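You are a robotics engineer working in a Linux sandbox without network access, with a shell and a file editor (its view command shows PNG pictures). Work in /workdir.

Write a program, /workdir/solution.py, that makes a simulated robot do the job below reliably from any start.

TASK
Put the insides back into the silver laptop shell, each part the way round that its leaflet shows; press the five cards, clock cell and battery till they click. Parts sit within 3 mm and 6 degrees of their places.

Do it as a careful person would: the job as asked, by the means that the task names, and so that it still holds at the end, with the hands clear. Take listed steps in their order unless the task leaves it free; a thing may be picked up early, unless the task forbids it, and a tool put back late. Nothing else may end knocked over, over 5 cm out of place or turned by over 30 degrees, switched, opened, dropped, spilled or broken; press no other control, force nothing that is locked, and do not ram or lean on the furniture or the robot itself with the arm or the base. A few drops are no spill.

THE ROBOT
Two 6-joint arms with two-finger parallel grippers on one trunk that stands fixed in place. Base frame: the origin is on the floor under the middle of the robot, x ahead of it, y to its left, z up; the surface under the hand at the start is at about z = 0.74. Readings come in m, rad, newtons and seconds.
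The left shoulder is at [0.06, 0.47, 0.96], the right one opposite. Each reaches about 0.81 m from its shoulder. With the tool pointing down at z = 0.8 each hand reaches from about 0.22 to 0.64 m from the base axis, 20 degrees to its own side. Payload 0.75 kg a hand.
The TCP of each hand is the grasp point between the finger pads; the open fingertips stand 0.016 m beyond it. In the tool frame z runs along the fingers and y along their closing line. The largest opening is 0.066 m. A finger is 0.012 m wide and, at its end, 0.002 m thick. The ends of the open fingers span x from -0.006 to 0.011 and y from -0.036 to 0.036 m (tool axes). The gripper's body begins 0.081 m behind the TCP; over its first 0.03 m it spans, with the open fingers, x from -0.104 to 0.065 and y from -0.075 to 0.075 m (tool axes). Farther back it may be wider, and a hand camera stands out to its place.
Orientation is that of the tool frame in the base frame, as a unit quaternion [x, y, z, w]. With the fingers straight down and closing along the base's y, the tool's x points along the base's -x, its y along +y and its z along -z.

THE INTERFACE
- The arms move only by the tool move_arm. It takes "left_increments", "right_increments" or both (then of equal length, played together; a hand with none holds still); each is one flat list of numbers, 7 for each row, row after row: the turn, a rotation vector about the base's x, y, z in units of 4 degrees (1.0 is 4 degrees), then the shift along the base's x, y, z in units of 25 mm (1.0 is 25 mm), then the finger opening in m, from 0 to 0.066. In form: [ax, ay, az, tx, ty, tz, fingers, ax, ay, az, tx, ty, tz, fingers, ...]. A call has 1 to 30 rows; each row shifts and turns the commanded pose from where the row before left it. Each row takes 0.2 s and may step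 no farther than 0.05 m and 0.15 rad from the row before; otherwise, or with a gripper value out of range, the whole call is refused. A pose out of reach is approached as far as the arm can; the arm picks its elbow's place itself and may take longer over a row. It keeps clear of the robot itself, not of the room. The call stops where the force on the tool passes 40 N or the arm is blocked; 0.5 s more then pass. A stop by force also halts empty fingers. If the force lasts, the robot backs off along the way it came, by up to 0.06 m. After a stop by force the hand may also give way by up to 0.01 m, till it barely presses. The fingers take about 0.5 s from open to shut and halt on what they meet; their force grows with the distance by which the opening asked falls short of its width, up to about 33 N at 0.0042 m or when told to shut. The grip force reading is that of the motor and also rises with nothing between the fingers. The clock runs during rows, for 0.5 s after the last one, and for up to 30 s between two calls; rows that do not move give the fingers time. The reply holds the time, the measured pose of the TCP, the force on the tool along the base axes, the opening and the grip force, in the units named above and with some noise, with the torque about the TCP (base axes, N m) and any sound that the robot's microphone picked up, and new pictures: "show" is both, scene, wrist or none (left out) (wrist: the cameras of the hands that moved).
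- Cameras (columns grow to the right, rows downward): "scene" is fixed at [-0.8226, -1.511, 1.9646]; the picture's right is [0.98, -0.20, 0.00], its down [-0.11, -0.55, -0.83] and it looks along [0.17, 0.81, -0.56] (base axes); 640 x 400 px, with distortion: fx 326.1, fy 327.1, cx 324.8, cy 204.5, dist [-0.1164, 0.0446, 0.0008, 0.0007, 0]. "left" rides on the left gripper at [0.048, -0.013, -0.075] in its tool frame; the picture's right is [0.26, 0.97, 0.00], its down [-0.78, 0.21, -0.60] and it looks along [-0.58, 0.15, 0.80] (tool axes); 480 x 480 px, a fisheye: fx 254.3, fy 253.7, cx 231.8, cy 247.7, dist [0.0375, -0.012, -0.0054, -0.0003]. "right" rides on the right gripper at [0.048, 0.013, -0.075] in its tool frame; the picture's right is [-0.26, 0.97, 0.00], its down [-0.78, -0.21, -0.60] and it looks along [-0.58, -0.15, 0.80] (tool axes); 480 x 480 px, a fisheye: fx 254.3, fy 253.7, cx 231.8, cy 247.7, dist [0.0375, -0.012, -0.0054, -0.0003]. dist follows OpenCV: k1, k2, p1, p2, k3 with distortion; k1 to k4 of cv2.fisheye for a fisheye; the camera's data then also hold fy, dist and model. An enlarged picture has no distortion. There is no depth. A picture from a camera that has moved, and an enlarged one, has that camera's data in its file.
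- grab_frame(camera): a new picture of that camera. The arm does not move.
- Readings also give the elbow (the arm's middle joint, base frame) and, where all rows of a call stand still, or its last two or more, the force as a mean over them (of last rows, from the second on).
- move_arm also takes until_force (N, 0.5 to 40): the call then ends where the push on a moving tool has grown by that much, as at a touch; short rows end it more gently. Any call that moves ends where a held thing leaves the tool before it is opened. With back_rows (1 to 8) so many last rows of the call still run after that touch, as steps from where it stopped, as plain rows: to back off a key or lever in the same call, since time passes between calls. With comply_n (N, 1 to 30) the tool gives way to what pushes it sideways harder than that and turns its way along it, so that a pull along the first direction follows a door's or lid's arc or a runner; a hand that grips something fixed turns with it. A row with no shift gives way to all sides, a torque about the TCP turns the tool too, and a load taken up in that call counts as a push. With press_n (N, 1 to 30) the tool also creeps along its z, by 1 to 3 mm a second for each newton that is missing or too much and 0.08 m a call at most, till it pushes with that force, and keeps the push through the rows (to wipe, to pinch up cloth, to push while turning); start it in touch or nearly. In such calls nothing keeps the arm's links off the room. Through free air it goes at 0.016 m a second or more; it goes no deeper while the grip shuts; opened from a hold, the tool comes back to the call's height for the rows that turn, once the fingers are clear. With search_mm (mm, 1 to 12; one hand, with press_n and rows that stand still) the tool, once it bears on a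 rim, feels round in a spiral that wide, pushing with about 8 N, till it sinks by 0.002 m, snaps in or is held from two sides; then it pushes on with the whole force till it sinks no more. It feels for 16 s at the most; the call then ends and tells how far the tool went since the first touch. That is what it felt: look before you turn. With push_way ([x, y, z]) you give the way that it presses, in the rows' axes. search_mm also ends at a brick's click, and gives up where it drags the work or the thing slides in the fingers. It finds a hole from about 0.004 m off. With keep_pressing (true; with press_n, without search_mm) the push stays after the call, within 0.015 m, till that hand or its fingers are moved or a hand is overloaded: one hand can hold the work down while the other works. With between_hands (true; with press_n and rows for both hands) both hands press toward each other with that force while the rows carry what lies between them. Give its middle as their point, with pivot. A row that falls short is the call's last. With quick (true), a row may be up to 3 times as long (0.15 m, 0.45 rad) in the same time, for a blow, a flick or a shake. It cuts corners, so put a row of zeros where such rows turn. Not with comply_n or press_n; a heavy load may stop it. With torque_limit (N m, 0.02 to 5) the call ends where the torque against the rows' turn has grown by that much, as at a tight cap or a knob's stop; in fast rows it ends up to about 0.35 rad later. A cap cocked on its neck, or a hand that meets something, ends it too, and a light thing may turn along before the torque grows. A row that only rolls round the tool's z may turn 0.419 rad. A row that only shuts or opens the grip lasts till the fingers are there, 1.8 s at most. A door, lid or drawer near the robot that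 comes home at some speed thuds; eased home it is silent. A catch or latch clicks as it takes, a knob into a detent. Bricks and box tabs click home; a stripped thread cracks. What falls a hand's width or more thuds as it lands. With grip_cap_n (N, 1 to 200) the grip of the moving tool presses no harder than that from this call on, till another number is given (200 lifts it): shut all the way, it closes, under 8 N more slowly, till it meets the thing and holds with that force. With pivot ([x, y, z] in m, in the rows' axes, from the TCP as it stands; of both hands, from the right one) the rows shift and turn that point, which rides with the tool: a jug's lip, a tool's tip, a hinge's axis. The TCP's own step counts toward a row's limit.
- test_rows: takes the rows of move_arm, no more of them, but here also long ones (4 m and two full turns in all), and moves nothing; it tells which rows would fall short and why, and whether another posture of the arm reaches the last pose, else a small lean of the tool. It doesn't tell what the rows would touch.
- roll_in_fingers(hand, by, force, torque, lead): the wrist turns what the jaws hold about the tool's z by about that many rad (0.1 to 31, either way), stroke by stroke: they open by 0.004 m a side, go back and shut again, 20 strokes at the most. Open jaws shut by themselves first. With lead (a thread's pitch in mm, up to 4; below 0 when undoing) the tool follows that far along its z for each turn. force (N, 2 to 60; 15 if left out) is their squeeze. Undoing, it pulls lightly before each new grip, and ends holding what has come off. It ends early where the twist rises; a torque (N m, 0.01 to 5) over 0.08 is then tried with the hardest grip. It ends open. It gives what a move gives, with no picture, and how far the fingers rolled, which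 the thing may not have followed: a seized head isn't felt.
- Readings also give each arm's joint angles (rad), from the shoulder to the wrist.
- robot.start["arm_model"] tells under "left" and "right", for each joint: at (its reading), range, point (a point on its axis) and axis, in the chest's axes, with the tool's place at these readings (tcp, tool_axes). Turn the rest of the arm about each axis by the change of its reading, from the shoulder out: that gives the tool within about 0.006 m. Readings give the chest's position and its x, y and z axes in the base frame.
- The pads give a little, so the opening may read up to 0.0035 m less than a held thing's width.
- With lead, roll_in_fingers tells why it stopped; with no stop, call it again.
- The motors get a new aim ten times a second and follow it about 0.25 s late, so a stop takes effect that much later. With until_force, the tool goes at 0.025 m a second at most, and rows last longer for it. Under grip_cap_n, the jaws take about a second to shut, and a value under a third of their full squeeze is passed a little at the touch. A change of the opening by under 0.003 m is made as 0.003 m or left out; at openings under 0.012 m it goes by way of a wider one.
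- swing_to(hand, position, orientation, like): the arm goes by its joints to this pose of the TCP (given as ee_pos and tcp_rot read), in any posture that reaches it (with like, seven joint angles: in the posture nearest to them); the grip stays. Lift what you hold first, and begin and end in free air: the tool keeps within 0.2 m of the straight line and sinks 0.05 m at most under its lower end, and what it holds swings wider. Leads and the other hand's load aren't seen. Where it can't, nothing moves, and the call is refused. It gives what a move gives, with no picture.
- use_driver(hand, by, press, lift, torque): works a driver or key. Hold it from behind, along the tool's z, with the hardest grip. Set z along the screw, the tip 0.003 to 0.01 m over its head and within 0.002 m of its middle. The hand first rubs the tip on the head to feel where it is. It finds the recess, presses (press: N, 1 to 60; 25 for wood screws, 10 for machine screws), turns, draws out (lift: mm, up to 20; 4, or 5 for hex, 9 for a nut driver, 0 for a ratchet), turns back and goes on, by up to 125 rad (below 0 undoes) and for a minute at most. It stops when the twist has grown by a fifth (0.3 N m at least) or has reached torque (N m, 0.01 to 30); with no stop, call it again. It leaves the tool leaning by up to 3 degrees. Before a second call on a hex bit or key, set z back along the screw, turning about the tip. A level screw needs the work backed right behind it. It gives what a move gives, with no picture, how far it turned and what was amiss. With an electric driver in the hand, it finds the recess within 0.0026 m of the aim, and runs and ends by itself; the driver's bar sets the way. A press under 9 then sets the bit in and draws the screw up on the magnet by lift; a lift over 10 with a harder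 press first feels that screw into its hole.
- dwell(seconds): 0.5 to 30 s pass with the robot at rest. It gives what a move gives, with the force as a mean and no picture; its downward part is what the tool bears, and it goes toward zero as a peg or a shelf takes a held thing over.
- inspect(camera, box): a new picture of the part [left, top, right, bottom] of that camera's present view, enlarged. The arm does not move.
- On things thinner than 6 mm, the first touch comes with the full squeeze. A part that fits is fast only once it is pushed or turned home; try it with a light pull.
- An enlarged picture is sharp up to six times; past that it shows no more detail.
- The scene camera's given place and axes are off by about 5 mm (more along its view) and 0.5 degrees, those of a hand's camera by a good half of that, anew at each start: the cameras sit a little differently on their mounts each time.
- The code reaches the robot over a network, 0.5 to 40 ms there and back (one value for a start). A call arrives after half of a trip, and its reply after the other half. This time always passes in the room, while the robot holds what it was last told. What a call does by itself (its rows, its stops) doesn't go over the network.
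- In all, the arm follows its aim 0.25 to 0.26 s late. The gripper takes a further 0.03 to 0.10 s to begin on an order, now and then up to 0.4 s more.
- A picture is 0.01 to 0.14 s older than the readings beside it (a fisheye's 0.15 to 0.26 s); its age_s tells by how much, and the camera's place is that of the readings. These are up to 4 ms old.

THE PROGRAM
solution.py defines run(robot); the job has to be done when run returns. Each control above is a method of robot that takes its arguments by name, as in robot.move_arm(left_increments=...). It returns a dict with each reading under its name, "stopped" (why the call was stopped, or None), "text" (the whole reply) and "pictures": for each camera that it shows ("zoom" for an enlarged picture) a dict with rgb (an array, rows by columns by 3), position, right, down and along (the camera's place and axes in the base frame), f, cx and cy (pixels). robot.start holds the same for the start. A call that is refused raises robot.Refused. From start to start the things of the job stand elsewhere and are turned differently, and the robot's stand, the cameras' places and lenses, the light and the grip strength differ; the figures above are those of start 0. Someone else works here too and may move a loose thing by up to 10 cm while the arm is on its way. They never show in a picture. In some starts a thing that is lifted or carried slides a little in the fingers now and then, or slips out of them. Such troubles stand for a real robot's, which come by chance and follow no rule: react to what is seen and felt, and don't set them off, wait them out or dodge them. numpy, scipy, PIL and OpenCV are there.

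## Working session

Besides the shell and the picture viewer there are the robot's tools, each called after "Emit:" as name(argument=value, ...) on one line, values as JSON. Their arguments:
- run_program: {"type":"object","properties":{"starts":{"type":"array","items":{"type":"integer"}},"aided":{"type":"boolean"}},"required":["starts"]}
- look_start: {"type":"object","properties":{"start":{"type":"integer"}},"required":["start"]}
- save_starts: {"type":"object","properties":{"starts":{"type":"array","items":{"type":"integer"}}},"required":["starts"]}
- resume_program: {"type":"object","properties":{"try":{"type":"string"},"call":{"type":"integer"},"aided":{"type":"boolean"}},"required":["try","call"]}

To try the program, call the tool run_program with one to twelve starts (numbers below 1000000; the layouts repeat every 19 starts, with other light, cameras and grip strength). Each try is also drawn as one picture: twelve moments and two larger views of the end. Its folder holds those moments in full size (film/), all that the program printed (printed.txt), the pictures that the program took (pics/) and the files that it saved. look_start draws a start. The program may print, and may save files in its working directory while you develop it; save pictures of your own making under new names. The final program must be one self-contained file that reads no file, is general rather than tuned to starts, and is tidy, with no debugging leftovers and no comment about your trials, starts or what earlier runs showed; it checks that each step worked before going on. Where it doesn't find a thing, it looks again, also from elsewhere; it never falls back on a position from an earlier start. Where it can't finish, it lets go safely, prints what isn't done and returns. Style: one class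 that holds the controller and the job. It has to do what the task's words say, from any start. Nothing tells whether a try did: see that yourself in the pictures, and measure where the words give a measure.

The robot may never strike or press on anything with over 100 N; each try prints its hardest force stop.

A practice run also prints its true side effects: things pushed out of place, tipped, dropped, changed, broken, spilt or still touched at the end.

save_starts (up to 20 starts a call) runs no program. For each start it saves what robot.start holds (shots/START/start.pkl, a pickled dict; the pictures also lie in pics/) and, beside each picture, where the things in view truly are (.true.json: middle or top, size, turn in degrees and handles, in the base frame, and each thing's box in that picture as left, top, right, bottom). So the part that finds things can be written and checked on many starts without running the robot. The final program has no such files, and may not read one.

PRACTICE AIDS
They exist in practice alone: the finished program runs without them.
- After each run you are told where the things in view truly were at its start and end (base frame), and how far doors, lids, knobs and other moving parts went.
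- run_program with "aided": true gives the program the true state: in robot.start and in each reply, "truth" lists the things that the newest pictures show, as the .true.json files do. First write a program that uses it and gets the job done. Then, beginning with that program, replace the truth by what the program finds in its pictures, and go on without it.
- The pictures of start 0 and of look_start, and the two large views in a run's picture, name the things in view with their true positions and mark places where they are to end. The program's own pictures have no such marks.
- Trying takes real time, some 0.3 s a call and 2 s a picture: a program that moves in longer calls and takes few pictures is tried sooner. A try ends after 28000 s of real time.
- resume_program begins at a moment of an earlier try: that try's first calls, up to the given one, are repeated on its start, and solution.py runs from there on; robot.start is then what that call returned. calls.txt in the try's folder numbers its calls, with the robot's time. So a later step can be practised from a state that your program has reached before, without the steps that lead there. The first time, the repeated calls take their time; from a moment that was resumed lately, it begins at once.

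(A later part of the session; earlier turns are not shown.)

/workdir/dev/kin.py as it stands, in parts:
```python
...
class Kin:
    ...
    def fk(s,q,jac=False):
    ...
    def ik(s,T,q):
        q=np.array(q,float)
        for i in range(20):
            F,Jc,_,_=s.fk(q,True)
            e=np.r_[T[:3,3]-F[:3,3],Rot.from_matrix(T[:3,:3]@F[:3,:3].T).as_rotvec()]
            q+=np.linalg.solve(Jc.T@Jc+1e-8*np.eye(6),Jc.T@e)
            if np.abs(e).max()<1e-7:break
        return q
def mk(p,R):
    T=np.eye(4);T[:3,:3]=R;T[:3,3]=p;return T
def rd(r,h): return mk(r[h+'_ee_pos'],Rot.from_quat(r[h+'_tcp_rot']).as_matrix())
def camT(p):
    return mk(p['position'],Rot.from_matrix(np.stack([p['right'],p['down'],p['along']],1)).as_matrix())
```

```bash
cd /workdir; cat dev/ba.py; cat dev/sweep.py; cat dev/sheet.py; cat dev/e9.py; ls /tmp/*.pkl
```

```text
import sys;sys.path.insert(0,'dev')
from kin import *
import cv2, scipy.sparse as sp, scipy.sparse.linalg as spl
def pj(p,c):
    if p.get('model')=='fisheye':
        r=np.hypot(c[...,0],c[...,1])+1e-12;th=np.arctan2(r,c[...,2]);k=p['dist']
        td=th*(1+k[0]*th**2+k[1]*th**4+k[2]*th**6+k[3]*th**8)
        return np.stack([p['cx']+p['f']*td*c[...,0]/r,p['cy']+p['fy']*td*c[...,1]/r],-1)
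    z=np.maximum(c[...,2],1e-4)
    return np.stack([p['cx']+p['f']*c[...,0]/z,p['cy']+p['f']*c[...,1]/z],-1)
def w2c(C,X): return (X-C[:3,3])@C[:3,:3]
def ortho(p,C,xs,ys,z,F=np.eye(4),interp=cv2.INTER_CUBIC):
    X=np.stack(np.broadcast_arrays(xs[None,:],ys[:,None],z),-1)@F[:3,:3].T+F[:3,3]
    c=w2c(C,X);uv=pj(p,c).astype(np.float32)
    h,w=p['rgb'].shape[:2]
    ok=(uv[...,0]>1)&(uv[...,0]<w-2)&(uv[...,1]>1)&(uv[...,1]<h-2)&(c[...,2]>0.01)
    return cv2.remap(p['rgb'],uv[...,0],uv[...,1],interp),ok,X,c
def tracks(views,z=0.744,res=.0003,rad=.03):
    sift=cv2.SIFT_create(contrastThreshold=0.008,edgeThreshold=6,nfeatures=2500);Fs=[]
    for p in views:
        C=camT(p);fe=p.get('model')=='fisheye'
        if fe: d=np.array([0,-.45,1.])
        else: d=np.array([(240-p['cx'])/p['f'],(240-p['cy'])/p['f'],1])
        d=C[:3,:3]@d;c=C[:3,3]+d*(z-C[2,3])/d[2];n=400
        xs=c[0]+np.arange(-n,n)*res;ys=c[1]-np.arange(-n,n)*res
        im,ok,X,cc=ortho(p,C,xs,ys,z)
        g=cv2.cvtColor(im,cv2.COLOR_RGB2GRAY);g=np.clip(g*(110/np.median(g[ok])),0,255).astype(np.uint8)
        if fe: ok&=cc[...,1]<-0.08*cc[...,2]
        ok=cv2.erode(ok.astype(np.uint8),np.ones((9,9)))
        kp=sift.detect(g,ok);kp=list({(round(k.pt[0],1),round(k.pt[1],1)):k for k in kp if k.size<14}.values())
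        for k in kp:k.angle=0
        kp,de=sift.compute(g,kp)
        xy=np.array([k.pt for k in kp])-0.25;W=np.c_[xs[0]+xy[:,0]*res,ys[0]-xy[:,1]*res,np.full(len(xy),z)]
        Fs.append((W,pj(p,w2c(C,W)),de))
    par={}
    def find(a):
        while par.setdefault(a,a)!=a: a=par[a]
        return a
    for i in range(len(views)):
        for j in range(i):
            Wi,_,di=Fs[i];Wj,_,dj=Fs[j]
            if np.linalg.norm(Wi.mean(0)-Wj.mean(0))>.16: continue
            D=(di**2).sum(1)[:,None]+(dj**2).sum(1)-2*di@dj.T
            D[((Wi[:,None,0]-Wj[:,0])**2+(Wi[:,None,1]-Wj[:,1])**2)>rad**2]=1e9
            o=np.argpartition(D,1,axis=1)[:,:2];a=np.arange(len(D));g=(D[a,o[:,0]]<.6*D[a,o[:,1]])&(D.argmin(0)[o[:,0]]==a)&(D[a,o[:,0]]<9e4)
            if g.sum()<12: continue
            a=a[g];b=o[g,0]
            _,m=cv2.findHomography(Wi[a,:2]*1e3,Wj[b,:2]*1e3,cv2.RANSAC,1.0)
            if m is None or m.sum()<12: continue
            for u,v in zip(a[m[:,0]>0],b[m[:,0]>0]): par[find((i,u))]=find((j,v))
    T={}
    for k in list(par): T.setdefault(find(k),[]).append(k)
    T=[t for t in T.values() if len({a for a,b in t})==len(t)]
    obs=np.array([(a,n,*Fs[a][1][b]) for n,t in enumerate(T) for a,b in t])
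    X=np.array([np.mean([Fs[a][0][b] for a,b in t],0) for t in T])
    return obs,X
def bundle(views,obs,X,iters=25):
    C0=[camT(p) for p in views];Cs=[c.copy() for c in C0];n=len(views);X=X.copy();vi=obs[:,0].astype(int);pi=obs[:,1].astype(int)
    for it in range(iters):
        r=np.zeros((len(obs),2));Jp=np.zeros((len(obs),2,3));Jc=np.zeros((len(obs),2,6))
        for i,p in enumerate(views):
            m=vi==i;P=X[pi[m]];u=pj(p,w2c(Cs[i],P));r[m]=obs[m,2:]-u
            D=np.stack([(pj(p,w2c(Cs[i],P+e*1e-6))-u)*1e6 for e in np.eye(3)],-1);Jp[m]=D
            Jc[m]=np.concatenate([-D,-np.cross((P-Cs[i][:3,3])[:,None],D)],-1)
        s=max(.6,20*.6**it);e=np.linalg.norm(r,axis=1);w=1/np.sqrt(1+(e/s)**2)/.4
        N=len(obs);rows=np.arange(2*N).reshape(N,2,1)
        A=sp.coo_matrix(((np.concatenate([Jc,Jp],-1)*w[:,None,None]).ravel(),(np.broadcast_to(rows,(N,2,9)).ravel(),np.broadcast_to(np.c_[vi[:,None]*6+np.arange(6),n*6+pi[:,None]*3+np.arange(3)][:,None],(N,2,9)).ravel()))).tocsr()
        pw=np.r_[np.tile([1/.008]*3+[1/.06]*3,n),np.tile([1e-3,1e-3,1/.02],len(X))]**2
        pr=np.r_[np.concatenate([np.r_[a[:3,3]-b[:3,3],Rot.from_matrix(a[:3,:3]@b[:3,:3].T).as_rotvec()] for a,b in zip(C0,Cs)]),(np.c_[X[:,:2]*0,np.median(X[:,2])-X[:,2]]).ravel()]
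        H=(A.T@A+sp.diags(pw+1e-3)).tocsc();g=A.T@(r*w[:,None]).ravel()+pw*pr
        k=n*6;V=H[k:,k:].tobsr((3,3));Vi=sp.bsr_matrix((np.linalg.inv(V.data),V.indices,V.indptr),shape=V.shape).tocsr();Wm=H[:k,k:].tocsr()
        dc=np.linalg.solve((H[:k,:k]-Wm@Vi@Wm.T).toarray(),g[:k]-Wm@(Vi@g[k:]));dx=Vi@(g[k:]-Wm.T@dc)
        X+=dx.reshape(-1,3)
        for i in range(n): Cs[i][:3,3]+=dc[6*i:6*i+3];Cs[i][:3,:3]=Rot.from_rotvec(dc[6*i+3:6*i+6]).as_matrix()@Cs[i][:3,:3]
    print('median err',np.median(e),'obs',np.bincount(vi[e<1],minlength=n))
    return Cs,X,e
if __name__=='__main__':
    am,tr,out=pickle.load(open(sys.argv[1],'rb'))
    views=[o[2] for o in out]
    obs,X=tracks(views);print(len(X),len(obs))
    Cs,X,e=bundle(views,obs,X)
    pickle.dump((Cs,X,obs,e),open(sys.argv[1].replace('P.pkl','BA.pkl'),'wb'))
import sys;sys.path.insert(0,'dev')
from ba import *
def sweep(views,Cs,F,xs,ys,zs,win=5,use=None):
    keep=[]
    for p,C in zip(views,Cs):
        im,ok,_,c=ortho(p,C,xs[::8],ys[::8],0.,F)
        if ok.mean()>.02: keep.append((p,C))
    best=np.full((len(ys),len(xs)),1e9,np.float32);H=np.zeros_like(best);I=np.zeros(best.shape+(3,),np.float32)
    gains=[1]*len(keep)
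    def stack(z):
        S=[]
        for (p,C),g in zip(keep,gains):
            im,ok,_,c=ortho(p,C,xs,ys,z,F,cv2.INTER_LINEAR);ok&=c[...,1]<-0.14*c[...,2]
            S.append(np.where(ok[...,None],im.astype(np.float32)*g,np.nan))
        return np.array(S,np.float32)
    import warnings;warnings.simplefilter('ignore')
    for k in range(2):
        S=stack(0.);M=np.nanmedian(S[:,::3,::3],0);gains=[g*np.nan_to_num(np.nanmedian(M/(s[::3,::3]+.5),(0,1)),nan=1) for g,s in zip(gains,S)]
    for z in zs:
        S=stack(z);M=np.nanmean(S,0);D=np.minimum(np.abs(S-M).mean(-1),35);n=np.isfinite(D).sum(0)
        cost=cv2.blur(np.nan_to_num(np.nansum(D,0)/np.maximum(n-1,.01)+(n<2)*99,nan=99).astype(np.float32),(win,win))+(z!=0)*.7
        m=cost<best;best[m]=cost[m];H[m]=z;I[m]=np.nan_to_num(M[m])
    return np.clip(I,0,255).astype(np.uint8),H
def grid(im,xs,ys,step=10):
    im=np.ascontiguousarray(im);o=im.copy()
    for v in range(int(np.ceil(xs[0]*1e3/step))*step,int(xs[-1]*1e3)+1,step):
        u=int(round((v*1e-3-xs[0])/(xs[1]-xs[0])));cv2.line(o,(u,0),(u,len(ys)),(255,255,0));cv2.putText(im,str(v),(u-10,10),0,.35,(255,0,255));cv2.putText(o,str(v),(u-10,10),0,.35,(255,0,255))
    for v in range(int(np.ceil(ys[-1]*1e3/step))*step,int(ys[0]*1e3)+1,step):
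        u=int(round((v*1e-3-ys[0])/(ys[1]-ys[0])));cv2.line(o,(0,u),(len(xs),u),(255,255,0));cv2.putText(im,str(v),(0,u+4),0,.35,(255,0,255));cv2.putText(o,str(v),(0,u+4),0,.35,(255,0,255))
    return cv2.addWeighted(im,.8,o,.2,0)
def mosaic(views,Cs,F,xs,ys,z,fish=False):
    S=np.zeros((len(ys),len(xs),3));Wt=np.zeros((len(ys),len(xs)))+1e-30
    for p,C in zip(views,Cs):
        if (p.get('model')=='fisheye')!=fish: continue
        if not ortho(p,C,xs[::8],ys[::8],z,F)[1].any(): continue
        im,ok,X,c=ortho(p,C,xs,ys,z,F);ok&=c[...,1]<-0.14*c[...,2]
        d=C[:3,3]-X;w=ok*(d@F[:3,2]/np.linalg.norm(d,axis=-1))**60
        S+=im*w[...,None];Wt+=w
    return np.clip(S/Wt[...,None],0,255).astype(np.uint8)
import cv2,numpy as np,pickle,sys
def sheet(ims,out='/tmp/a.png',cols=3,size=480,labels=None):
    t=[]
    for i,im in enumerate(ims):
        s=size/max(im.shape[:2]); im=cv2.resize(im,None,fx=s,fy=s,interpolation=cv2.INTER_AREA if s<1 else cv2.INTER_CUBIC)
        if im.ndim==2: im=np.dstack([im]*3)
        c=np.zeros((size,size,3),np.uint8);c[:im.shape[0],:im.shape[1]]=im[:size,:size]
        if labels: cv2.putText(c,str(labels[i]),(3,14),0,.5,(255,0,255),1)
        t.append(c)
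    while len(t)%cols: t.append(t[0]*0)
    cv2.imwrite(out,np.vstack([np.hstack(t[i:i+cols]) for i in range(0,len(t),cols)])[...,::-1])
if __name__=='__main__':
    P=pickle.load(open(sys.argv[1],'rb'))
    ks=sys.argv[3:]
    sheet([np.rot90(P[k]['rgb'],2).copy() for k in ks],sys.argv[2],labels=ks)
def run(robot):
    x=X(robot)
    import builtins
    pr=builtins.print; builtins.print=lambda *a,**k:None
    th={}
    for t in robot.start['truth']: th.setdefault(t['name'],t)
    sh=th['silver laptop shell'];c=np.array(sh['centre']);Rs=Rz(sh['yaw'])
    out=[]
    def keep(tag,h,p): out.append((tag,h,p,{k:v for k,v in x.last.items() if k.startswith(h)}))
    def look(tag,h,P,yaw,size,hgt=.09,tilt=0,wide=False):
        R=Rz(yaw)@Ry(-tilt)@DOWN
        cam=campose(x,h);p0,R0=x.pose(h);off=R0.T@(cam['position']-p0)
        d=R@np.array([-.18,.05*(1 if h=='left' else -1),1.]);d/=np.linalg.norm(d)
        pc=np.array(P)-d*(hgt+.075)
        p=pc-R@off
        if p[2]<.815: p=p-d*(.815-p[2])/abs(d[2])
        x.go(h,p,R,extra=3)
        if wide: keep(tag+'_w',h,x.snap(h))
        keep(tag,h,zoomat(x,h,P,size))
    x.go('right',[0.30,-0.45,1.0],DOWN)
    for h,s in(('left',1),('right',-1)):
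        for yaw in (0,-90*s):
            for u,v in((.145,-.08),(.145,0),(.145,.08),(.06,.08),(.06,0),(.06,-.08),(0,-.07),(0,.07)):
                P=c+Rs@[u*-s,v,0]
                look('shell',h,P,yaw,.13,wide=(v==0 or u==0),tilt=0 if yaw==0 else 20)
        if h=='left':
            b=th['blue main board']
            for yaw in(0,-90,90):
                look('board',h,b['centre'],yaw,.24,.17,wide=True)
                for u,v in((-.035,-.045),(-.035,.045),(.035,.045),(.035,-.045)):
                    look('board',h,np.array(b['centre'])+Rz(b['yaw'])@[u,v,0],yaw,.105,.06,tilt=15 if yaw else 0)
        x.go(h,[0.30,0.45*s,1.0],DOWN)
    pickle.dump((robot.start['arm_model'],robot.start['truth'],out),open('P.pkl','wb'))
/tmp/F.pkl
/tmp/shell_sw.pkl
```

View /workdir/start0/pics/000_scene.png

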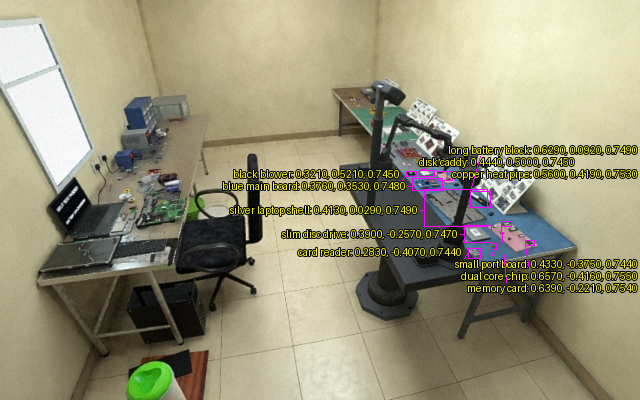

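View /workdir/dev/leaf.png

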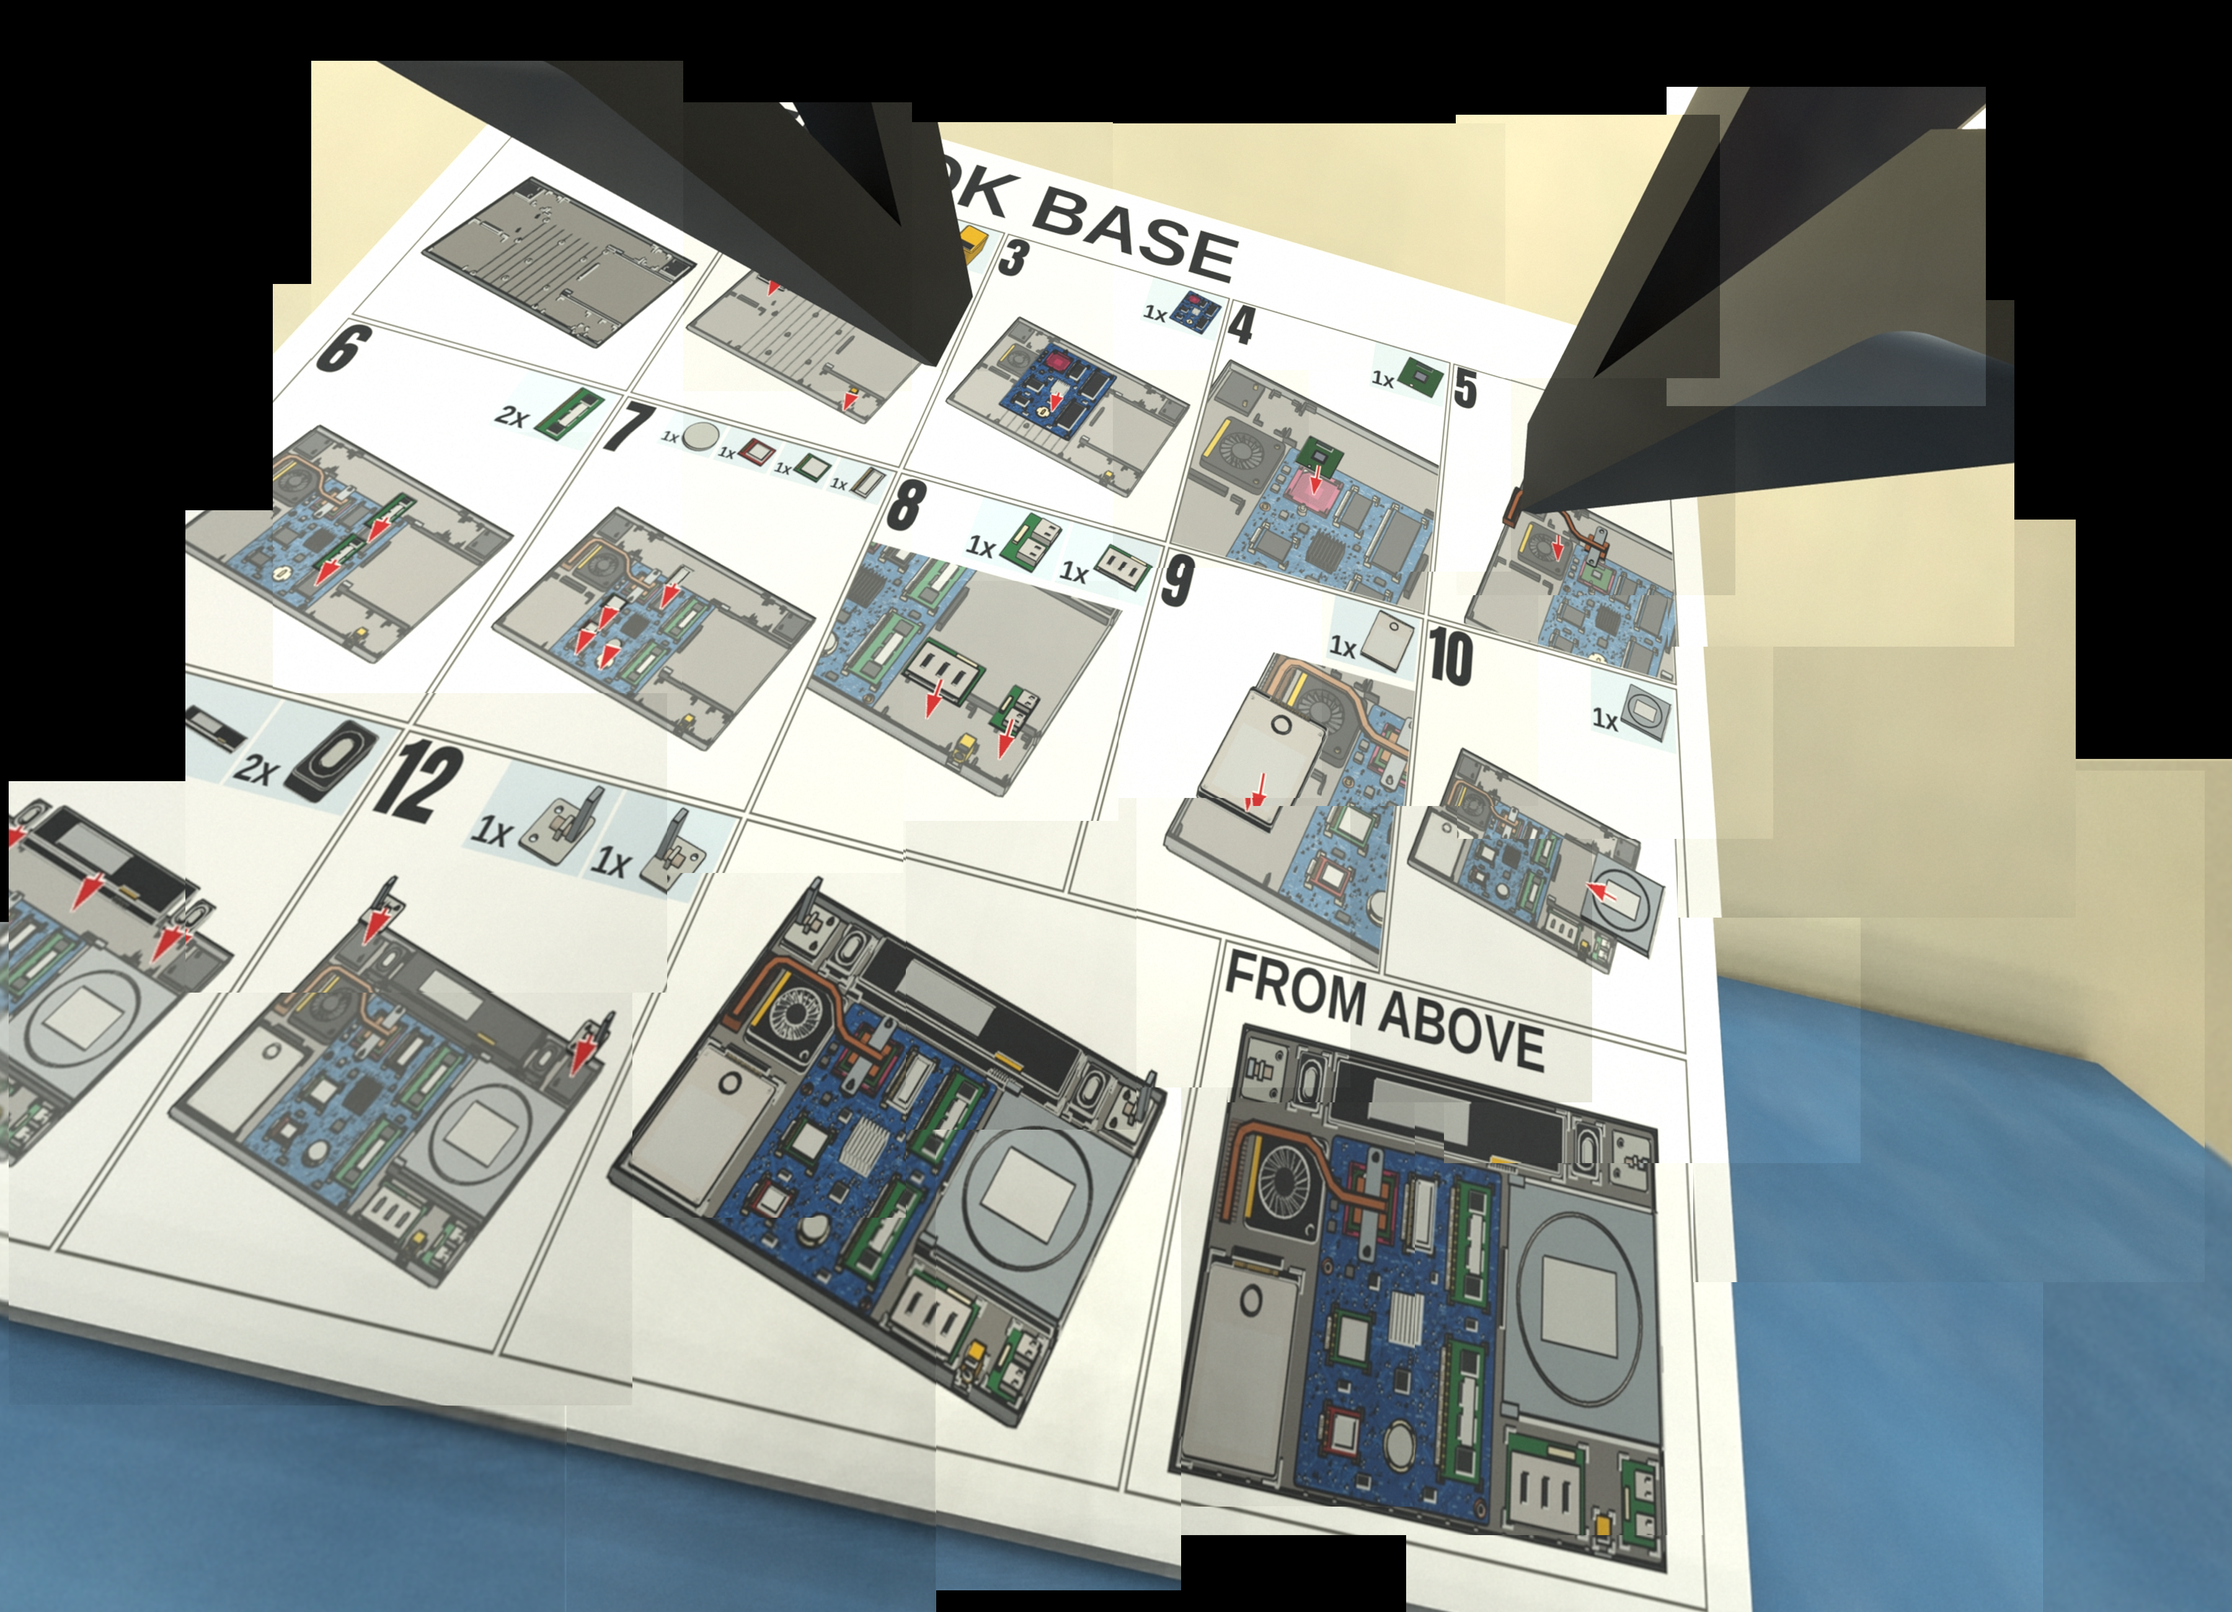

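```bash
cd /workdir; cp /tmp/F.pkl /tmp/shell_sw.pkl dev/; ls shots/3 shots/3/pics; python3 -c "
import json
for n in ['scene','left','right']:
    t=json.load(open('shots/3/pics/000_%s.true.json'%n)) if True else 0
    print(n)
    for x in (t if isinstance(t,list) else t.get('things',t)): print(x)
"; ls start0/pics
```

```text
shots/3:
pics
start.pkl

shots/3/pics:
000_left.json
000_left.png
000_left.true.json
000_right.json
000_right.png
000_right.true.json
000_scene.json
000_scene.png
000_scene.true.json
scene
{'name': 'silver laptop shell', 'centre': [0.363, 0.001, 0.749], 'size': [0.37, 0.245, 0.019], 'yaw': -93.0, 'tilt': 0, 'foot_top_z': [0.74, 0.759], 'box': [408, 198, 462, 227]}
{'name': 'blue main board', 'centre': [0.299, 0.289, 0.748], 'size': [0.145, 0.183, 0.016], 'yaw': -90.0, 'tilt': 0, 'foot_top_z': [0.74, 0.756], 'box': [399, 192, 429, 199]}
{'name': 'black blower', 'centre': [0.259, 0.488, 0.745], 'size': [0.06, 0.06, 0.01], 'yaw': -36.0, 'tilt': 0, 'foot_top_z': [0.74, 0.75], 'box': [398, 184, 409, 189]}
{'name': 'disk caddy', 'centre': [0.384, 0.432, 0.745], 'size': [0.07, 0.1, 0.01], 'yaw': -99.0, 'tilt': 0, 'foot_top_z': [0.74, 0.749], 'box': [415, 187, 431, 192]}
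{'name': 'slim disc drive', 'centre': [0.294, -0.334, 0.747], 'size': [0.129, 0.128, 0.014], 'yaw': -104.0, 'tilt': 0, 'foot_top_z': [0.74, 0.753], 'box': [416, 227, 445, 244]}
{'name': 'card reader', 'centre': [0.273, -0.478, 0.744], 'size': [0.06, 0.042, 0.008], 'yaw': 129.0, 'tilt': 0, 'foot_top_z': [0.74, 0.748], 'box': [424, 245, 441, 255]}
{'name': 'small port board', 'centre': [0.638, -0.456, 0.744], 'size': [0.026, 0.042, 0.008], 'yaw': 59.0, 'tilt': 0, 'foot_top_z': [0.74, 0.748], 'box': [510, 249, 521, 255]}
{'name': 'yellow charging jack', 'centre': [0.307, -0.228, 0.747], 'size': [0.012, 0.016, 0.015], 'yaw': -102.0, 'tilt': 0, 'foot_top_z': [0.74, 0.755]}
{'name': 'small speaker', 'centre': [0.654, 0.263, 0.746], 'size': [0.024, 0.038, 0.012], 'yaw': 102.0, 'tilt': 0, 'foot_top_z': [0.74, 0.752]}
{'name': 'left lid hinge', 'centre': [0.563, 0.481, 0.766], 'size': [0.034, 0.038, 0.052], 'yaw': 0.0, 'tilt': 0, 'foot_top_z': [0.74, 0.792]}
{'name': 'small speaker', 'centre': [0.535, -0.172, 0.746], 'size': [0.024, 0.038, 0.012], 'yaw': -170.0, 'tilt': 0, 'foot_top_z': [0.74, 0.752], 'box': [468, 222, 476, 227]}
{'name': 'right lid hinge', 'centre': [0.688, 0.348, 0.766], 'size': [0.034, 0.038, 0.052], 'yaw': -163.0, 'tilt': 0, 'foot_top_z': [0.74, 0.792], 'box': [467, 188, 475, 197]}
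{'name': 'copper heat pipe', 'centre': [0.489, 0.28, 0.746], 'size': [0.136, 0.066, 0.016], 'yaw': -97.0, 'tilt': 7, 'foot_top_z': [0.729, 0.763], 'box': [438, 191, 450, 201]}
{'name': 'dual core chip', 'centre': [0.531, -0.464, 0.755], 'size': [0.035, 0.035, 0.004], 'yaw': -2.0, 'tilt': 0, 'foot_top_z': [0.753, 0.757], 'box': [486, 246, 497, 252]}
{'name': 'long battery block', 'centre': [0.558, 0.025, 0.749], 'size': [0.204, 0.044, 0.018], 'yaw': -79.0, 'tilt': 0, 'foot_top_z': [0.74, 0.758], 'box': [454, 204, 478, 220]}
{'name': 'memory card', 'centre': [0.538, -0.268, 0.754], 'size': [0.03, 0.068, 0.003], 'yaw': -92.0, 'tilt': 0, 'foot_top_z': [0.753, 0.756], 'box': [472, 229, 487, 233]}
left
{'name': 'silver laptop shell', 'centre': [0.363, 0.001, 0.749], 'size': [0.37, 0.245, 0.019], 'yaw': -93.0, 'tilt': 0, 'foot_top_z': [0.74, 0.759], 'box': [-9, -11, 365, 257]}
{'name': 'blue main board', 'centre': [0.299, 0.289, 0.748], 'size': [0.145, 0.183, 0.016], 'yaw': -90.0, 'tilt': 0, 'foot_top_z': [0.74, 0.756], 'box': [308, 58, 456, 224]}
{'name': 'black blower', 'centre': [0.259, 0.488, 0.745], 'size': [0.06, 0.06, 0.01], 'yaw': -36.0, 'tilt': 0, 'foot_top_z': [0.74, 0.75], 'box': [451, 149, 484, 203]}
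{'name': 'disk caddy', 'centre': [0.384, 0.432, 0.745], 'size': [0.07, 0.1, 0.01], 'yaw': -99.0, 'tilt': 0, 'foot_top_z': [0.74, 0.749], 'box': [392, 193, 448, 258]}
{'name': 'slim disc drive', 'centre': [0.294, -0.334, 0.747], 'size': [0.129, 0.128, 0.014], 'yaw': -104.0, 'tilt': 0, 'foot_top_z': [0.74, 0.753], 'box': [-48, 13, 37, 140]}
{'name': 'card reader', 'centre': [0.273, -0.478, 0.744], 'size': [0.06, 0.042, 0.008], 'yaw': 129.0, 'tilt': 0, 'foot_top_z': [0.74, 0.748]}
{'name': 'small port board', 'centre': [0.638, -0.456, 0.744], 'size': [0.026, 0.042, 0.008], 'yaw': 59.0, 'tilt': 0, 'foot_top_z': [0.74, 0.748]}
{'name': 'yellow charging jack', 'centre': [0.307, -0.228, 0.747], 'size': [0.012, 0.016, 0.015], 'yaw': -102.0, 'tilt': 0, 'foot_top_z': [0.74, 0.755], 'box': [2, 63, 26, 91]}
{'name': 'small speaker', 'centre': [0.654, 0.263, 0.746], 'size': [0.024, 0.038, 0.012], 'yaw': 102.0, 'tilt': 0, 'foot_top_z': [0.74, 0.752], 'box': [274, 317, 291, 334]}
{'name': 'left lid hinge', 'centre': [0.563, 0.481, 0.766], 'size': [0.034, 0.038, 0.052], 'yaw': 0.0, 'tilt': 0, 'foot_top_z': [0.74, 0.792], 'box': [378, 301, 390, 310]}
{'name': 'small speaker', 'centre': [0.535, -0.172, 0.746], 'size': [0.024, 0.038, 0.012], 'yaw': -170.0, 'tilt': 0, 'foot_top_z': [0.74, 0.752]}
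{'name': 'right lid hinge', 'centre': [0.688, 0.348, 0.766], 'size': [0.034, 0.038, 0.052], 'yaw': -163.0, 'tilt': 0, 'foot_top_z': [0.74, 0.792], 'box': [300, 331, 323, 356]}
{'name': 'copper heat pipe', 'centre': [0.489, 0.28, 0.746], 'size': [0.136, 0.066, 0.016], 'yaw': -97.0, 'tilt': 7, 'foot_top_z': [0.729, 0.763], 'box': [289, 233, 361, 283]}
{'name': 'dual core chip', 'centre': [0.531, -0.464, 0.755], 'size': [0.035, 0.035, 0.004], 'yaw': -2.0, 'tilt': 0, 'foot_top_z': [0.753, 0.757], 'box': [-59, 199, -56, 208]}
{'name': 'long battery block', 'centre': [0.558, 0.025, 0.749], 'size': [0.204, 0.044, 0.018], 'yaw': -79.0, 'tilt': 0, 'foot_top_z': [0.74, 0.758], 'box': [123, 253, 231, 284]}
{'name': 'memory card', 'centre': [0.538, -0.268, 0.754], 'size': [0.03, 0.068, 0.003], 'yaw': -92.0, 'tilt': 0, 'foot_top_z': [0.753, 0.756]}
right
{'name': 'silver laptop shell', 'centre': [0.363, 0.001, 0.749], 'size': [0.37, 0.245, 0.019], 'yaw': -93.0, 'tilt': 0, 'foot_top_z': [0.74, 0.759], 'box': [237, -45, 524, 216]}
{'name': 'blue main board', 'centre': [0.299, 0.289, 0.748], 'size': [0.145, 0.183, 0.016], 'yaw': -90.0, 'tilt': 0, 'foot_top_z': [0.74, 0.756]}
{'name': 'black blower', 'centre': [0.259, 0.488, 0.745], 'size': [0.06, 0.06, 0.01], 'yaw': -36.0, 'tilt': 0, 'foot_top_z': [0.74, 0.75]}
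{'name': 'disk caddy', 'centre': [0.384, 0.432, 0.745], 'size': [0.07, 0.1, 0.01], 'yaw': -99.0, 'tilt': 0, 'foot_top_z': [0.74, 0.749]}
{'name': 'slim disc drive', 'centre': [0.294, -0.334, 0.747], 'size': [0.129, 0.128, 0.014], 'yaw': -104.0, 'tilt': 0, 'foot_top_z': [0.74, 0.753], 'box': [40, 18, 192, 151]}
{'name': 'card reader', 'centre': [0.273, -0.478, 0.744], 'size': [0.06, 0.042, 0.008], 'yaw': 129.0, 'tilt': 0, 'foot_top_z': [0.74, 0.748], 'box': [20, 84, 60, 147]}
{'name': 'small port board', 'centre': [0.638, -0.456, 0.744], 'size': [0.026, 0.042, 0.008], 'yaw': 59.0, 'tilt': 0, 'foot_top_z': [0.74, 0.748], 'box': [149, 289, 160, 307]}
{'name': 'yellow charging jack', 'centre': [0.307, -0.228, 0.747], 'size': [0.012, 0.016, 0.015], 'yaw': -102.0, 'tilt': 0, 'foot_top_z': [0.74, 0.755], 'box': [204, 52, 219, 67]}
{'name': 'small speaker', 'centre': [0.654, 0.263, 0.746], 'size': [0.024, 0.038, 0.012], 'yaw': 102.0, 'tilt': 0, 'foot_top_z': [0.74, 0.752]}
{'name': 'left lid hinge', 'centre': [0.563, 0.481, 0.766], 'size': [0.034, 0.038, 0.052], 'yaw': 0.0, 'tilt': 0, 'foot_top_z': [0.74, 0.792]}
{'name': 'small speaker', 'centre': [0.535, -0.172, 0.746], 'size': [0.024, 0.038, 0.012], 'yaw': -170.0, 'tilt': 0, 'foot_top_z': [0.74, 0.752], 'box': [284, 209, 316, 235]}
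{'name': 'right lid hinge', 'centre': [0.688, 0.348, 0.766], 'size': [0.034, 0.038, 0.052], 'yaw': -163.0, 'tilt': 0, 'foot_top_z': [0.74, 0.792]}
{'name': 'copper heat pipe', 'centre': [0.489, 0.28, 0.746], 'size': [0.136, 0.066, 0.016], 'yaw': -97.0, 'tilt': 7, 'foot_top_z': [0.729, 0.763], 'box': [492, 130, 520, 183]}
{'name': 'dual core chip', 'centre': [0.531, -0.464, 0.755], 'size': [0.035, 0.035, 0.004], 'yaw': -2.0, 'tilt': 0, 'foot_top_z': [0.753, 0.757]}
{'name': 'long battery block', 'centre': [0.558, 0.025, 0.749], 'size': [0.204, 0.044, 0.018], 'yaw': -79.0, 'tilt': 0, 'foot_top_z': [0.74, 0.758], 'box': [423, 172, 476, 208]}
{'name': 'memory card', 'centre': [0.538, -0.268, 0.754], 'size': [0.03, 0.068, 0.003], 'yaw': -92.0, 'tilt': 0, 'foot_top_z': [0.753, 0.756], 'box': [217, 219, 248, 260]}
000_left.json
000_left.png
000_right.json
000_right.png
000_scene.json
000_scene.png
```

```bash
cd /workdir; python3 dev/sheet.py runs/007_start0/P.pkl /tmp/a.png caddy_a caddy_b drive_a drive_b pipe_a pipe_b hl_a hl_b hr_a bat_a bat_b blower_b; python3 -c "
import pickle
print(list(pickle.load(open('runs/007_start0/P.pkl','rb'))))"
```

```text
['board_a', 'board_b', 'blower_a', 'blower_b', 'caddy_a', 'caddy_b', 'pipe_a', 'pipe_b', 'hl_a', 'hl_b', 'hr_a', 'hr_b', 'spk_a', 'spk_b', 'bat_a', 'bat_b', 's1_a', 's2_a', 's3_a', 's4_a', 's5_a', 's6_a', 'drive_a', 'drive_b', 'reader_a', 'reader_b', 'port_a', 'port_b', 'jack_a', 'jack_b', 'chip_a', 'chip_b', 'mem1_a', 'mem1_b', 'mem2_a', 'mem2_b', 'sto_a', 'sto_b', 'radio_a', 'radio_b', 'modem_a', 'modem_b', 'cell_a', 'cell_b']
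```

View /tmp/a.png

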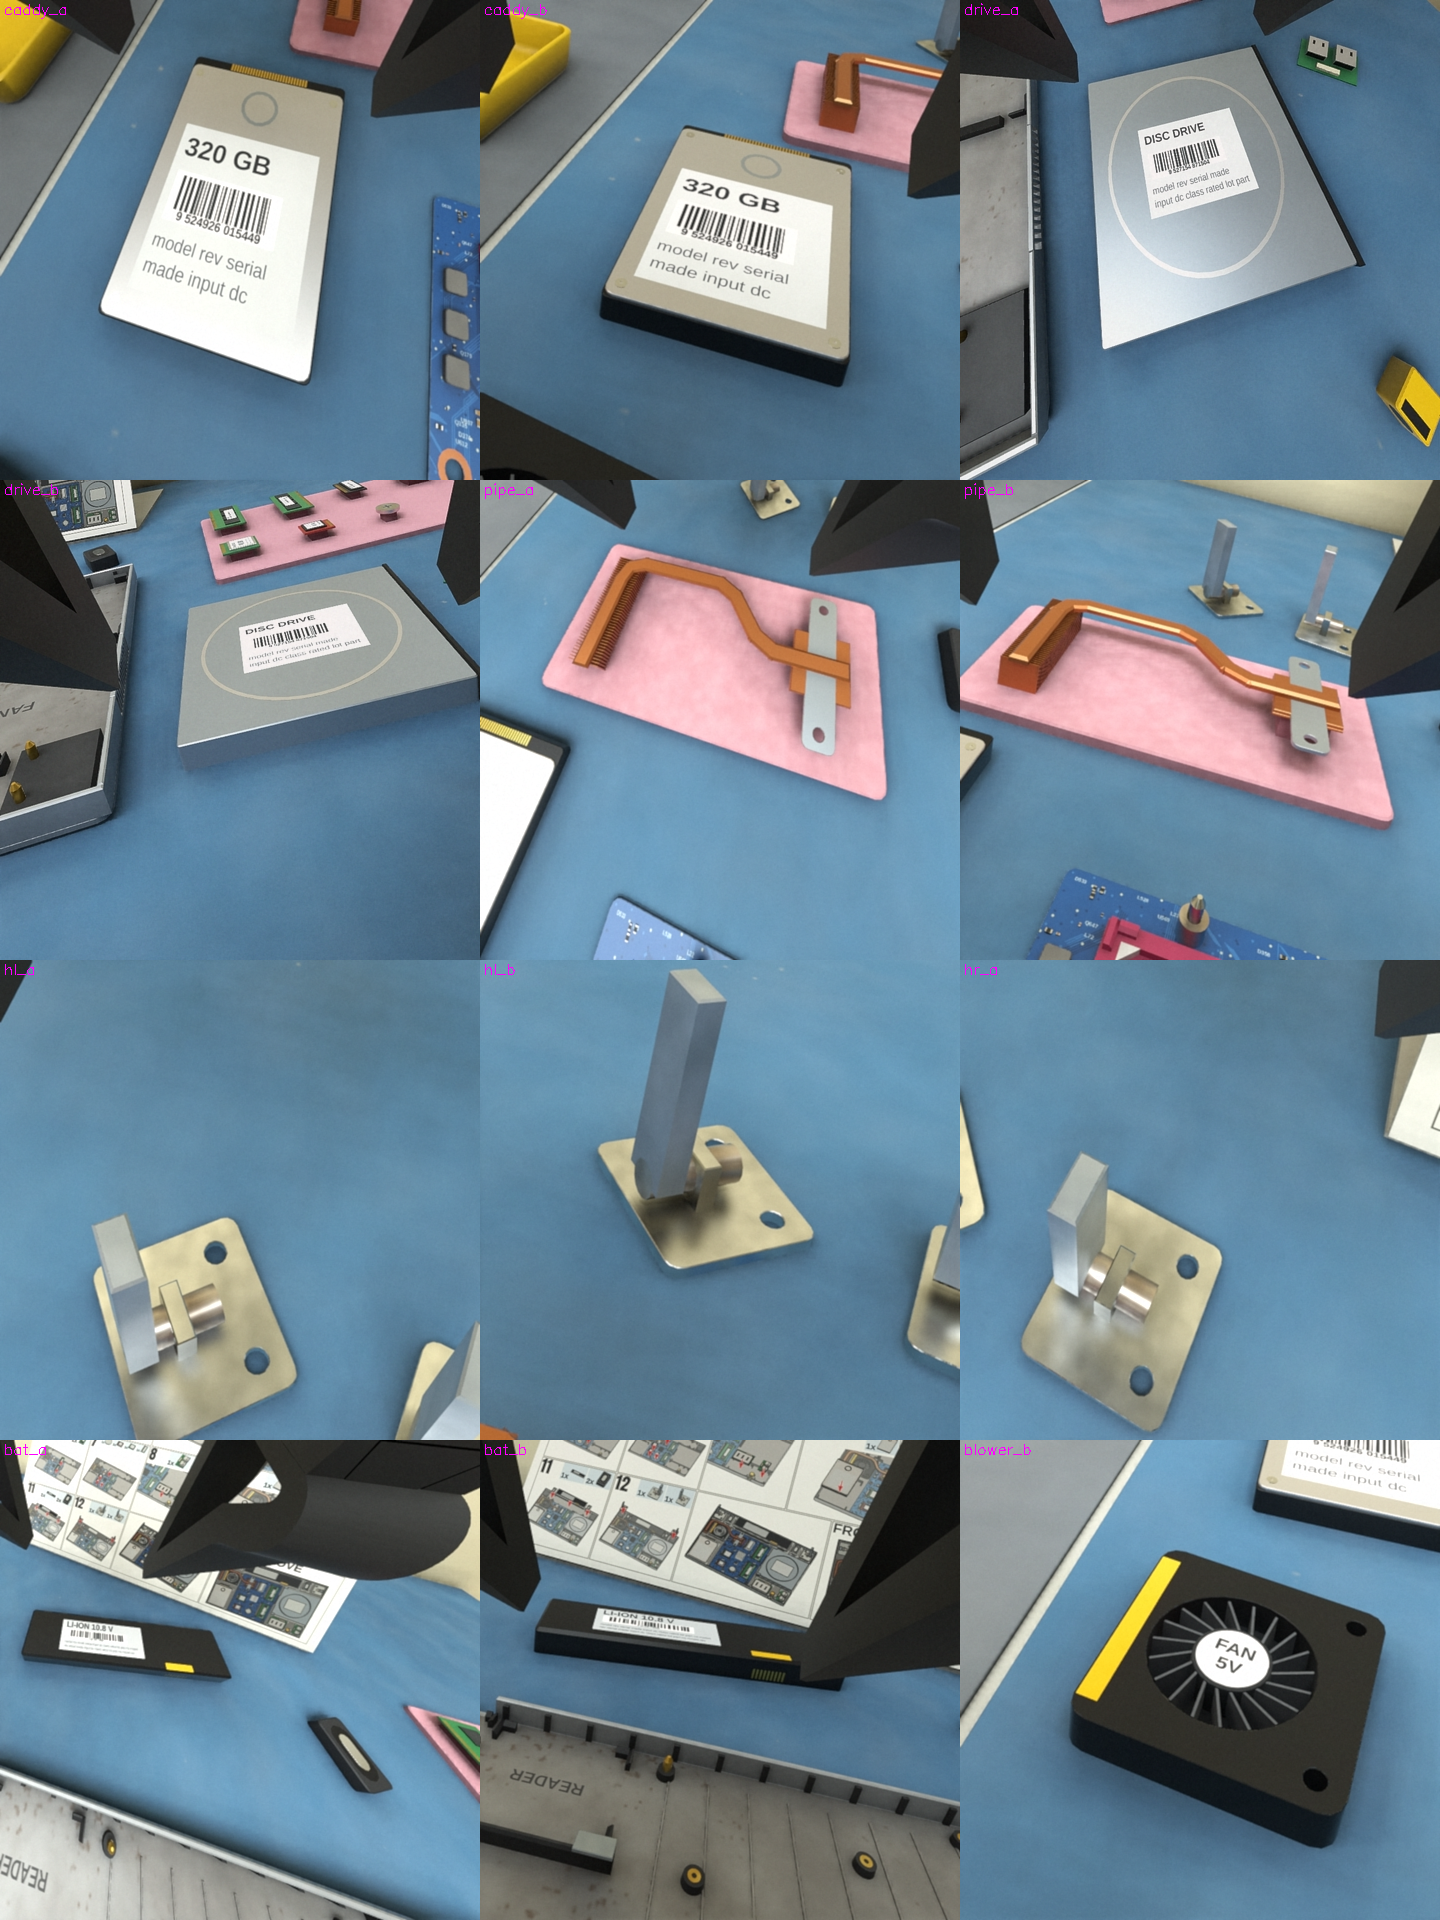

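```bash
cd /workdir; cat > dev/kerr.py <<'E'
import sys;sys.path.insert(0,'dev')
from ba import *
from scipy.optimize import least_squares
np.set_printoptions(precision=2,suppress=True,linewidth=170)
am,tr,out=pickle.load(open('runs/013_start3/P.pkl','rb'));Cs,X,obs,e=pickle.load(open('runs/013_start3/BA.pkl','rb'))
def X6(v): return mk(v[:3],Rot.from_rotvec(v[3:]).as_matrix())
def L6(T): return np.r_[T[:3,3],Rot.from_matrix(T[:3,:3]).as_rotvec()]
print({k:(v if k!='point' else np.round(v,3).tolist()) for k,v in am['left'].items()})
K={h:Kin(am[h]) for h in am}
D=[]
for (tag,h,p,r),C in zip(out,Cs):
    T=rd(r,h);q=K[h].ik(T,np.array(r[h+'_joint angles'])[J]);E=np.linalg.inv(T)@camT(p)
    F,Jc,A,P=K[h].fk(q,True)
    g=np.array([np.cross(T[:3,3]-.1*T[:3,2]-P[i],[0,0,-1])@A[i] for i in range(6)])
    D.append((tag,h,q,E,C,T,g))
for h in('left','right'):
  d=[x for x in D if x[1]==h and x[0].startswith('shell')]
  for use in (0,1):
    def res(v,show=False):
        o=[]
        for tag,_,q,E,C,T,g in d:
            M=X6(v[6:12])@K[h].fk(q+v[:6]+use*v[19:25]*g)@E@X6(v[12:18]);Cc=C.copy();Cc[:3,3]=(C[:3,3]-[.36,0,.744])*(1+v[18])+[.36,0,.744]
            r=np.r_[(Cc[:3,3]-M[:3,3])*1e3,np.degrees(Rot.from_matrix(Cc[:3,:3]@M[:3,:3].T).as_rotvec())*3]
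            o.append(r)
        if show: return np.array(o)/[1,1,1,3,3,3]
        return np.r_[np.ravel(o),v[:6]/.05,v[6:12]/.02,v[12:15]/.003,v[15:18]/.006,v[19:25]/.1]
    s=least_squares(res,np.zeros(25),loss='soft_l1');v=s.x
    print(h,'off deg',np.degrees(v[:6]),'base',v[6:9]*1e3,np.degrees(v[9:12]),'cam',v[12:15]*1e3,np.degrees(v[15:18]),'sc',v[18],'sag',v[19:])
    print(' rms',res(v,True).std(0),' raw',res(v*0,True).std(0),res(v*0,True).mean(0))
  print(np.c_[np.array([x[2] for x in d]),res(v,True)][::2])
E
python3 dev/kerr.py
```

```text
{'at': [0.95836, 0.53861, 0.0, 1.08367, 0.00227, 1.5427, 0.95435], 'range': [[-3.05433, 3.05433], [-1.81514, 1.22173], [0.0, 0.0], [0.03491, 3.10669], [-3.05433, 3.05433], [-1.8326, 2.19911], [-3.05433, 3.05433]], 'point': [[0.06, 0.47, -0.048], [0.06, 0.47, 0.0], [0.06, 0.47, 0.0], [0.178, 0.302, 0.227], [0.293, 0.139, 0.217], [0.35, 0.057, 0.212], [0.348, 0.059, 0.107]], 'axis': [[0.0, 0.0, -1.0], [0.8182, 0.5749, 0.0], [0.0, 0.0, 0.0], [0.8182, 0.5749, 0.0], [-0.5741, 0.8172, 0.0516], [0.8182, 0.575, -0.0022], [0.0153, -0.0179, 0.9997]], 'slides': [False, False, False, False, False, False, False], 'tcp': [0.3471, 0.0607, 0.0118], 'tool_axes': [[-0.9999, 0.003, 0.0145], [0.0033, 0.9998, 0.0178], [-0.0145, 0.0179, -0.9997]]}
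left off deg [-0.46  0.37 -0.52  1.56  2.6   0.59] base [11.38  2.86 -5.19] [ 0.16 -0.37 -0.19] cam [-4.77  1.11  0.78] [-0.    0.2   0.17] sc -0.009087153699838878 sag [0. 0. 0. 0. 0. 0.]
 rms [0.82 1.04 4.94 0.56 0.45 0.04]  raw [4.12 1.54 5.1  0.84 0.48 0.3 ] [ 2.6  -0.98 -1.31  1.14  2.48  1.15]
left off deg [-0.42 -0.98  1.26  1.55  3.1   0.72] base [12.49  4.87 -8.45] [ 0.19 -0.44 -0.2 ] cam [-5.01  0.98  0.22] [0.12 0.23 0.19] sc -0.005326309150426127 sag [-0.    0.04 -0.14 -0.05  0.    0.  ]
 rms [0.62 0.79 4.64 0.55 0.44 0.09]  raw [4.12 1.54 5.1  0.84 0.48 0.3 ] [ 2.6  -0.98 -1.31  1.14  2.48  1.15]
[[  0.9    0.37   1.85   0.     0.93   0.9    0.13  -0.18   0.07  -0.06  -0.04  -0.07]
 [  0.77   0.51   1.59   0.     1.03   0.76  -0.19  -0.17  -0.04  -0.04  -0.05  -0.09]
 [  0.79   0.95   0.79  -0.     1.4    0.78   1.32  -0.87   1.06  -0.06   0.02  -0.11]
 [  0.89   0.74   1.23  -0.     1.19   0.9    0.14  -0.09   0.53  -0.15  -0.19  -0.11]
 [  1.07   0.71   1.22  -0.     1.2    1.07   0.5   -0.     0.68  -0.06  -0.06  -0.11]
 [  0.9    1.2    0.27  -0.     1.66   0.91  -1.65   2.55 -15.88   1.89   1.4    0.04]
 [  0.79   0.25   2.11   0.46   0.61  -1.14  -0.09  -0.01  -0.52   0.02  -0.01   0.06]
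 [  0.66   0.37   1.88   0.43   0.71  -1.21  -0.32   0.02  -0.53   0.11   0.07   0.08]
 [  0.7    0.71   1.29   0.33   0.94  -1.03   0.26  -0.22   0.06   0.06   0.09   0.06]
 [  0.81   0.54   1.62   0.34   0.77  -0.98  -0.27   0.1   -0.01   0.09  -0.     0.04]
 [  1.02   0.5    1.65   0.27   0.7   -0.73  -0.19   0.43  -0.38  -0.11  -0.12   0.07]
 [  0.81   0.84   1.05   0.28   1.02  -0.88   0.62  -0.92   0.57   0.     0.01   0.13]]
right off deg [ 0.72 -0.28 -0.23 -2.5   0.48  2.15] base [-3.74 -2.07 -5.76] [-0.08  0.15  0.01] cam [ 0.31 -0.41 -0.14] [ 0.3  -0.4  -0.19] sc -0.010904995728358872 sag [0. 0. 0. 0. 0. 0.]
 rms [1.35 0.22 1.12 0.17 0.12 0.05]  raw [1.48 1.53 1.37 0.32 0.26 0.55] [-3.71 -0.6  -2.73 -1.8  -1.11 -0.37]
right off deg [ 0.75 -1.09  0.72 -2.5   0.74  2.23] base [-2.92 -2.83 -7.57] [-0.09  0.11  0.03] cam [ 0.46 -0.54 -0.37] [ 0.36 -0.4  -0.2 ] sc -0.009197853605200661 sag [ 0.    0.02 -0.07 -0.   -0.    0.  ]
 rms [1.24 0.24 0.97 0.16 0.11 0.07]  raw [1.48 1.53 1.37 0.32 0.26 0.55] [-3.71 -0.6  -2.73 -1.8  -1.11 -0.37]
[[ 0.94  0.36  1.87 -0.01  0.92  0.95 -0.29 -0.09 -0.08 -0.05 -0.13  0.04]
 [ 0.8   0.5   1.62  0.    1.02  0.8   0.2  -0.09 -0.16  0.    0.01  0.02]
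 [ 0.79  0.92  0.86 -0.    1.36  0.79  0.7  -0.1   0.84  0.17  0.08 -0.04]
 [ 0.91  0.73  1.24 -0.    1.19  0.91  0.2  -0.05  0.2   0.04 -0.03  0.02]
 [ 1.08  0.74  1.16 -0.    1.23  1.08  0.26  0.21  0.74  0.07 -0.1   0.01]
 [ 0.89  1.24  0.22  0.01  1.68  0.89 -4.38  0.45 -2.87 -0.47  0.18  0.15]
 [ 0.84  0.23  2.12  0.47  0.61 -1.11 -0.1   0.01 -0.23 -0.17 -0.05 -0.04]
 [ 0.69  0.34  1.94  0.43  0.68 -1.2   0.03  0.08 -0.66 -0.1   0.01 -0.01]
 [ 0.7   0.67  1.36  0.33  0.92 -1.05 -0.31 -0.01  0.4  -0.14 -0.09 -0.13]
 [ 0.83  0.54  1.63  0.33  0.76 -0.96  0.12  0.23  0.16 -0.07 -0.01 -0.07]
 [ 1.03  0.52  1.61  0.27  0.71 -0.72 -0.15 -0.28  0.22  0.02  0.08  0.05]
 [ 0.8   0.8   1.12  0.3   0.98 -0.91  0.18 -0.06  0.31  0.11  0.01 -0.06]]
```

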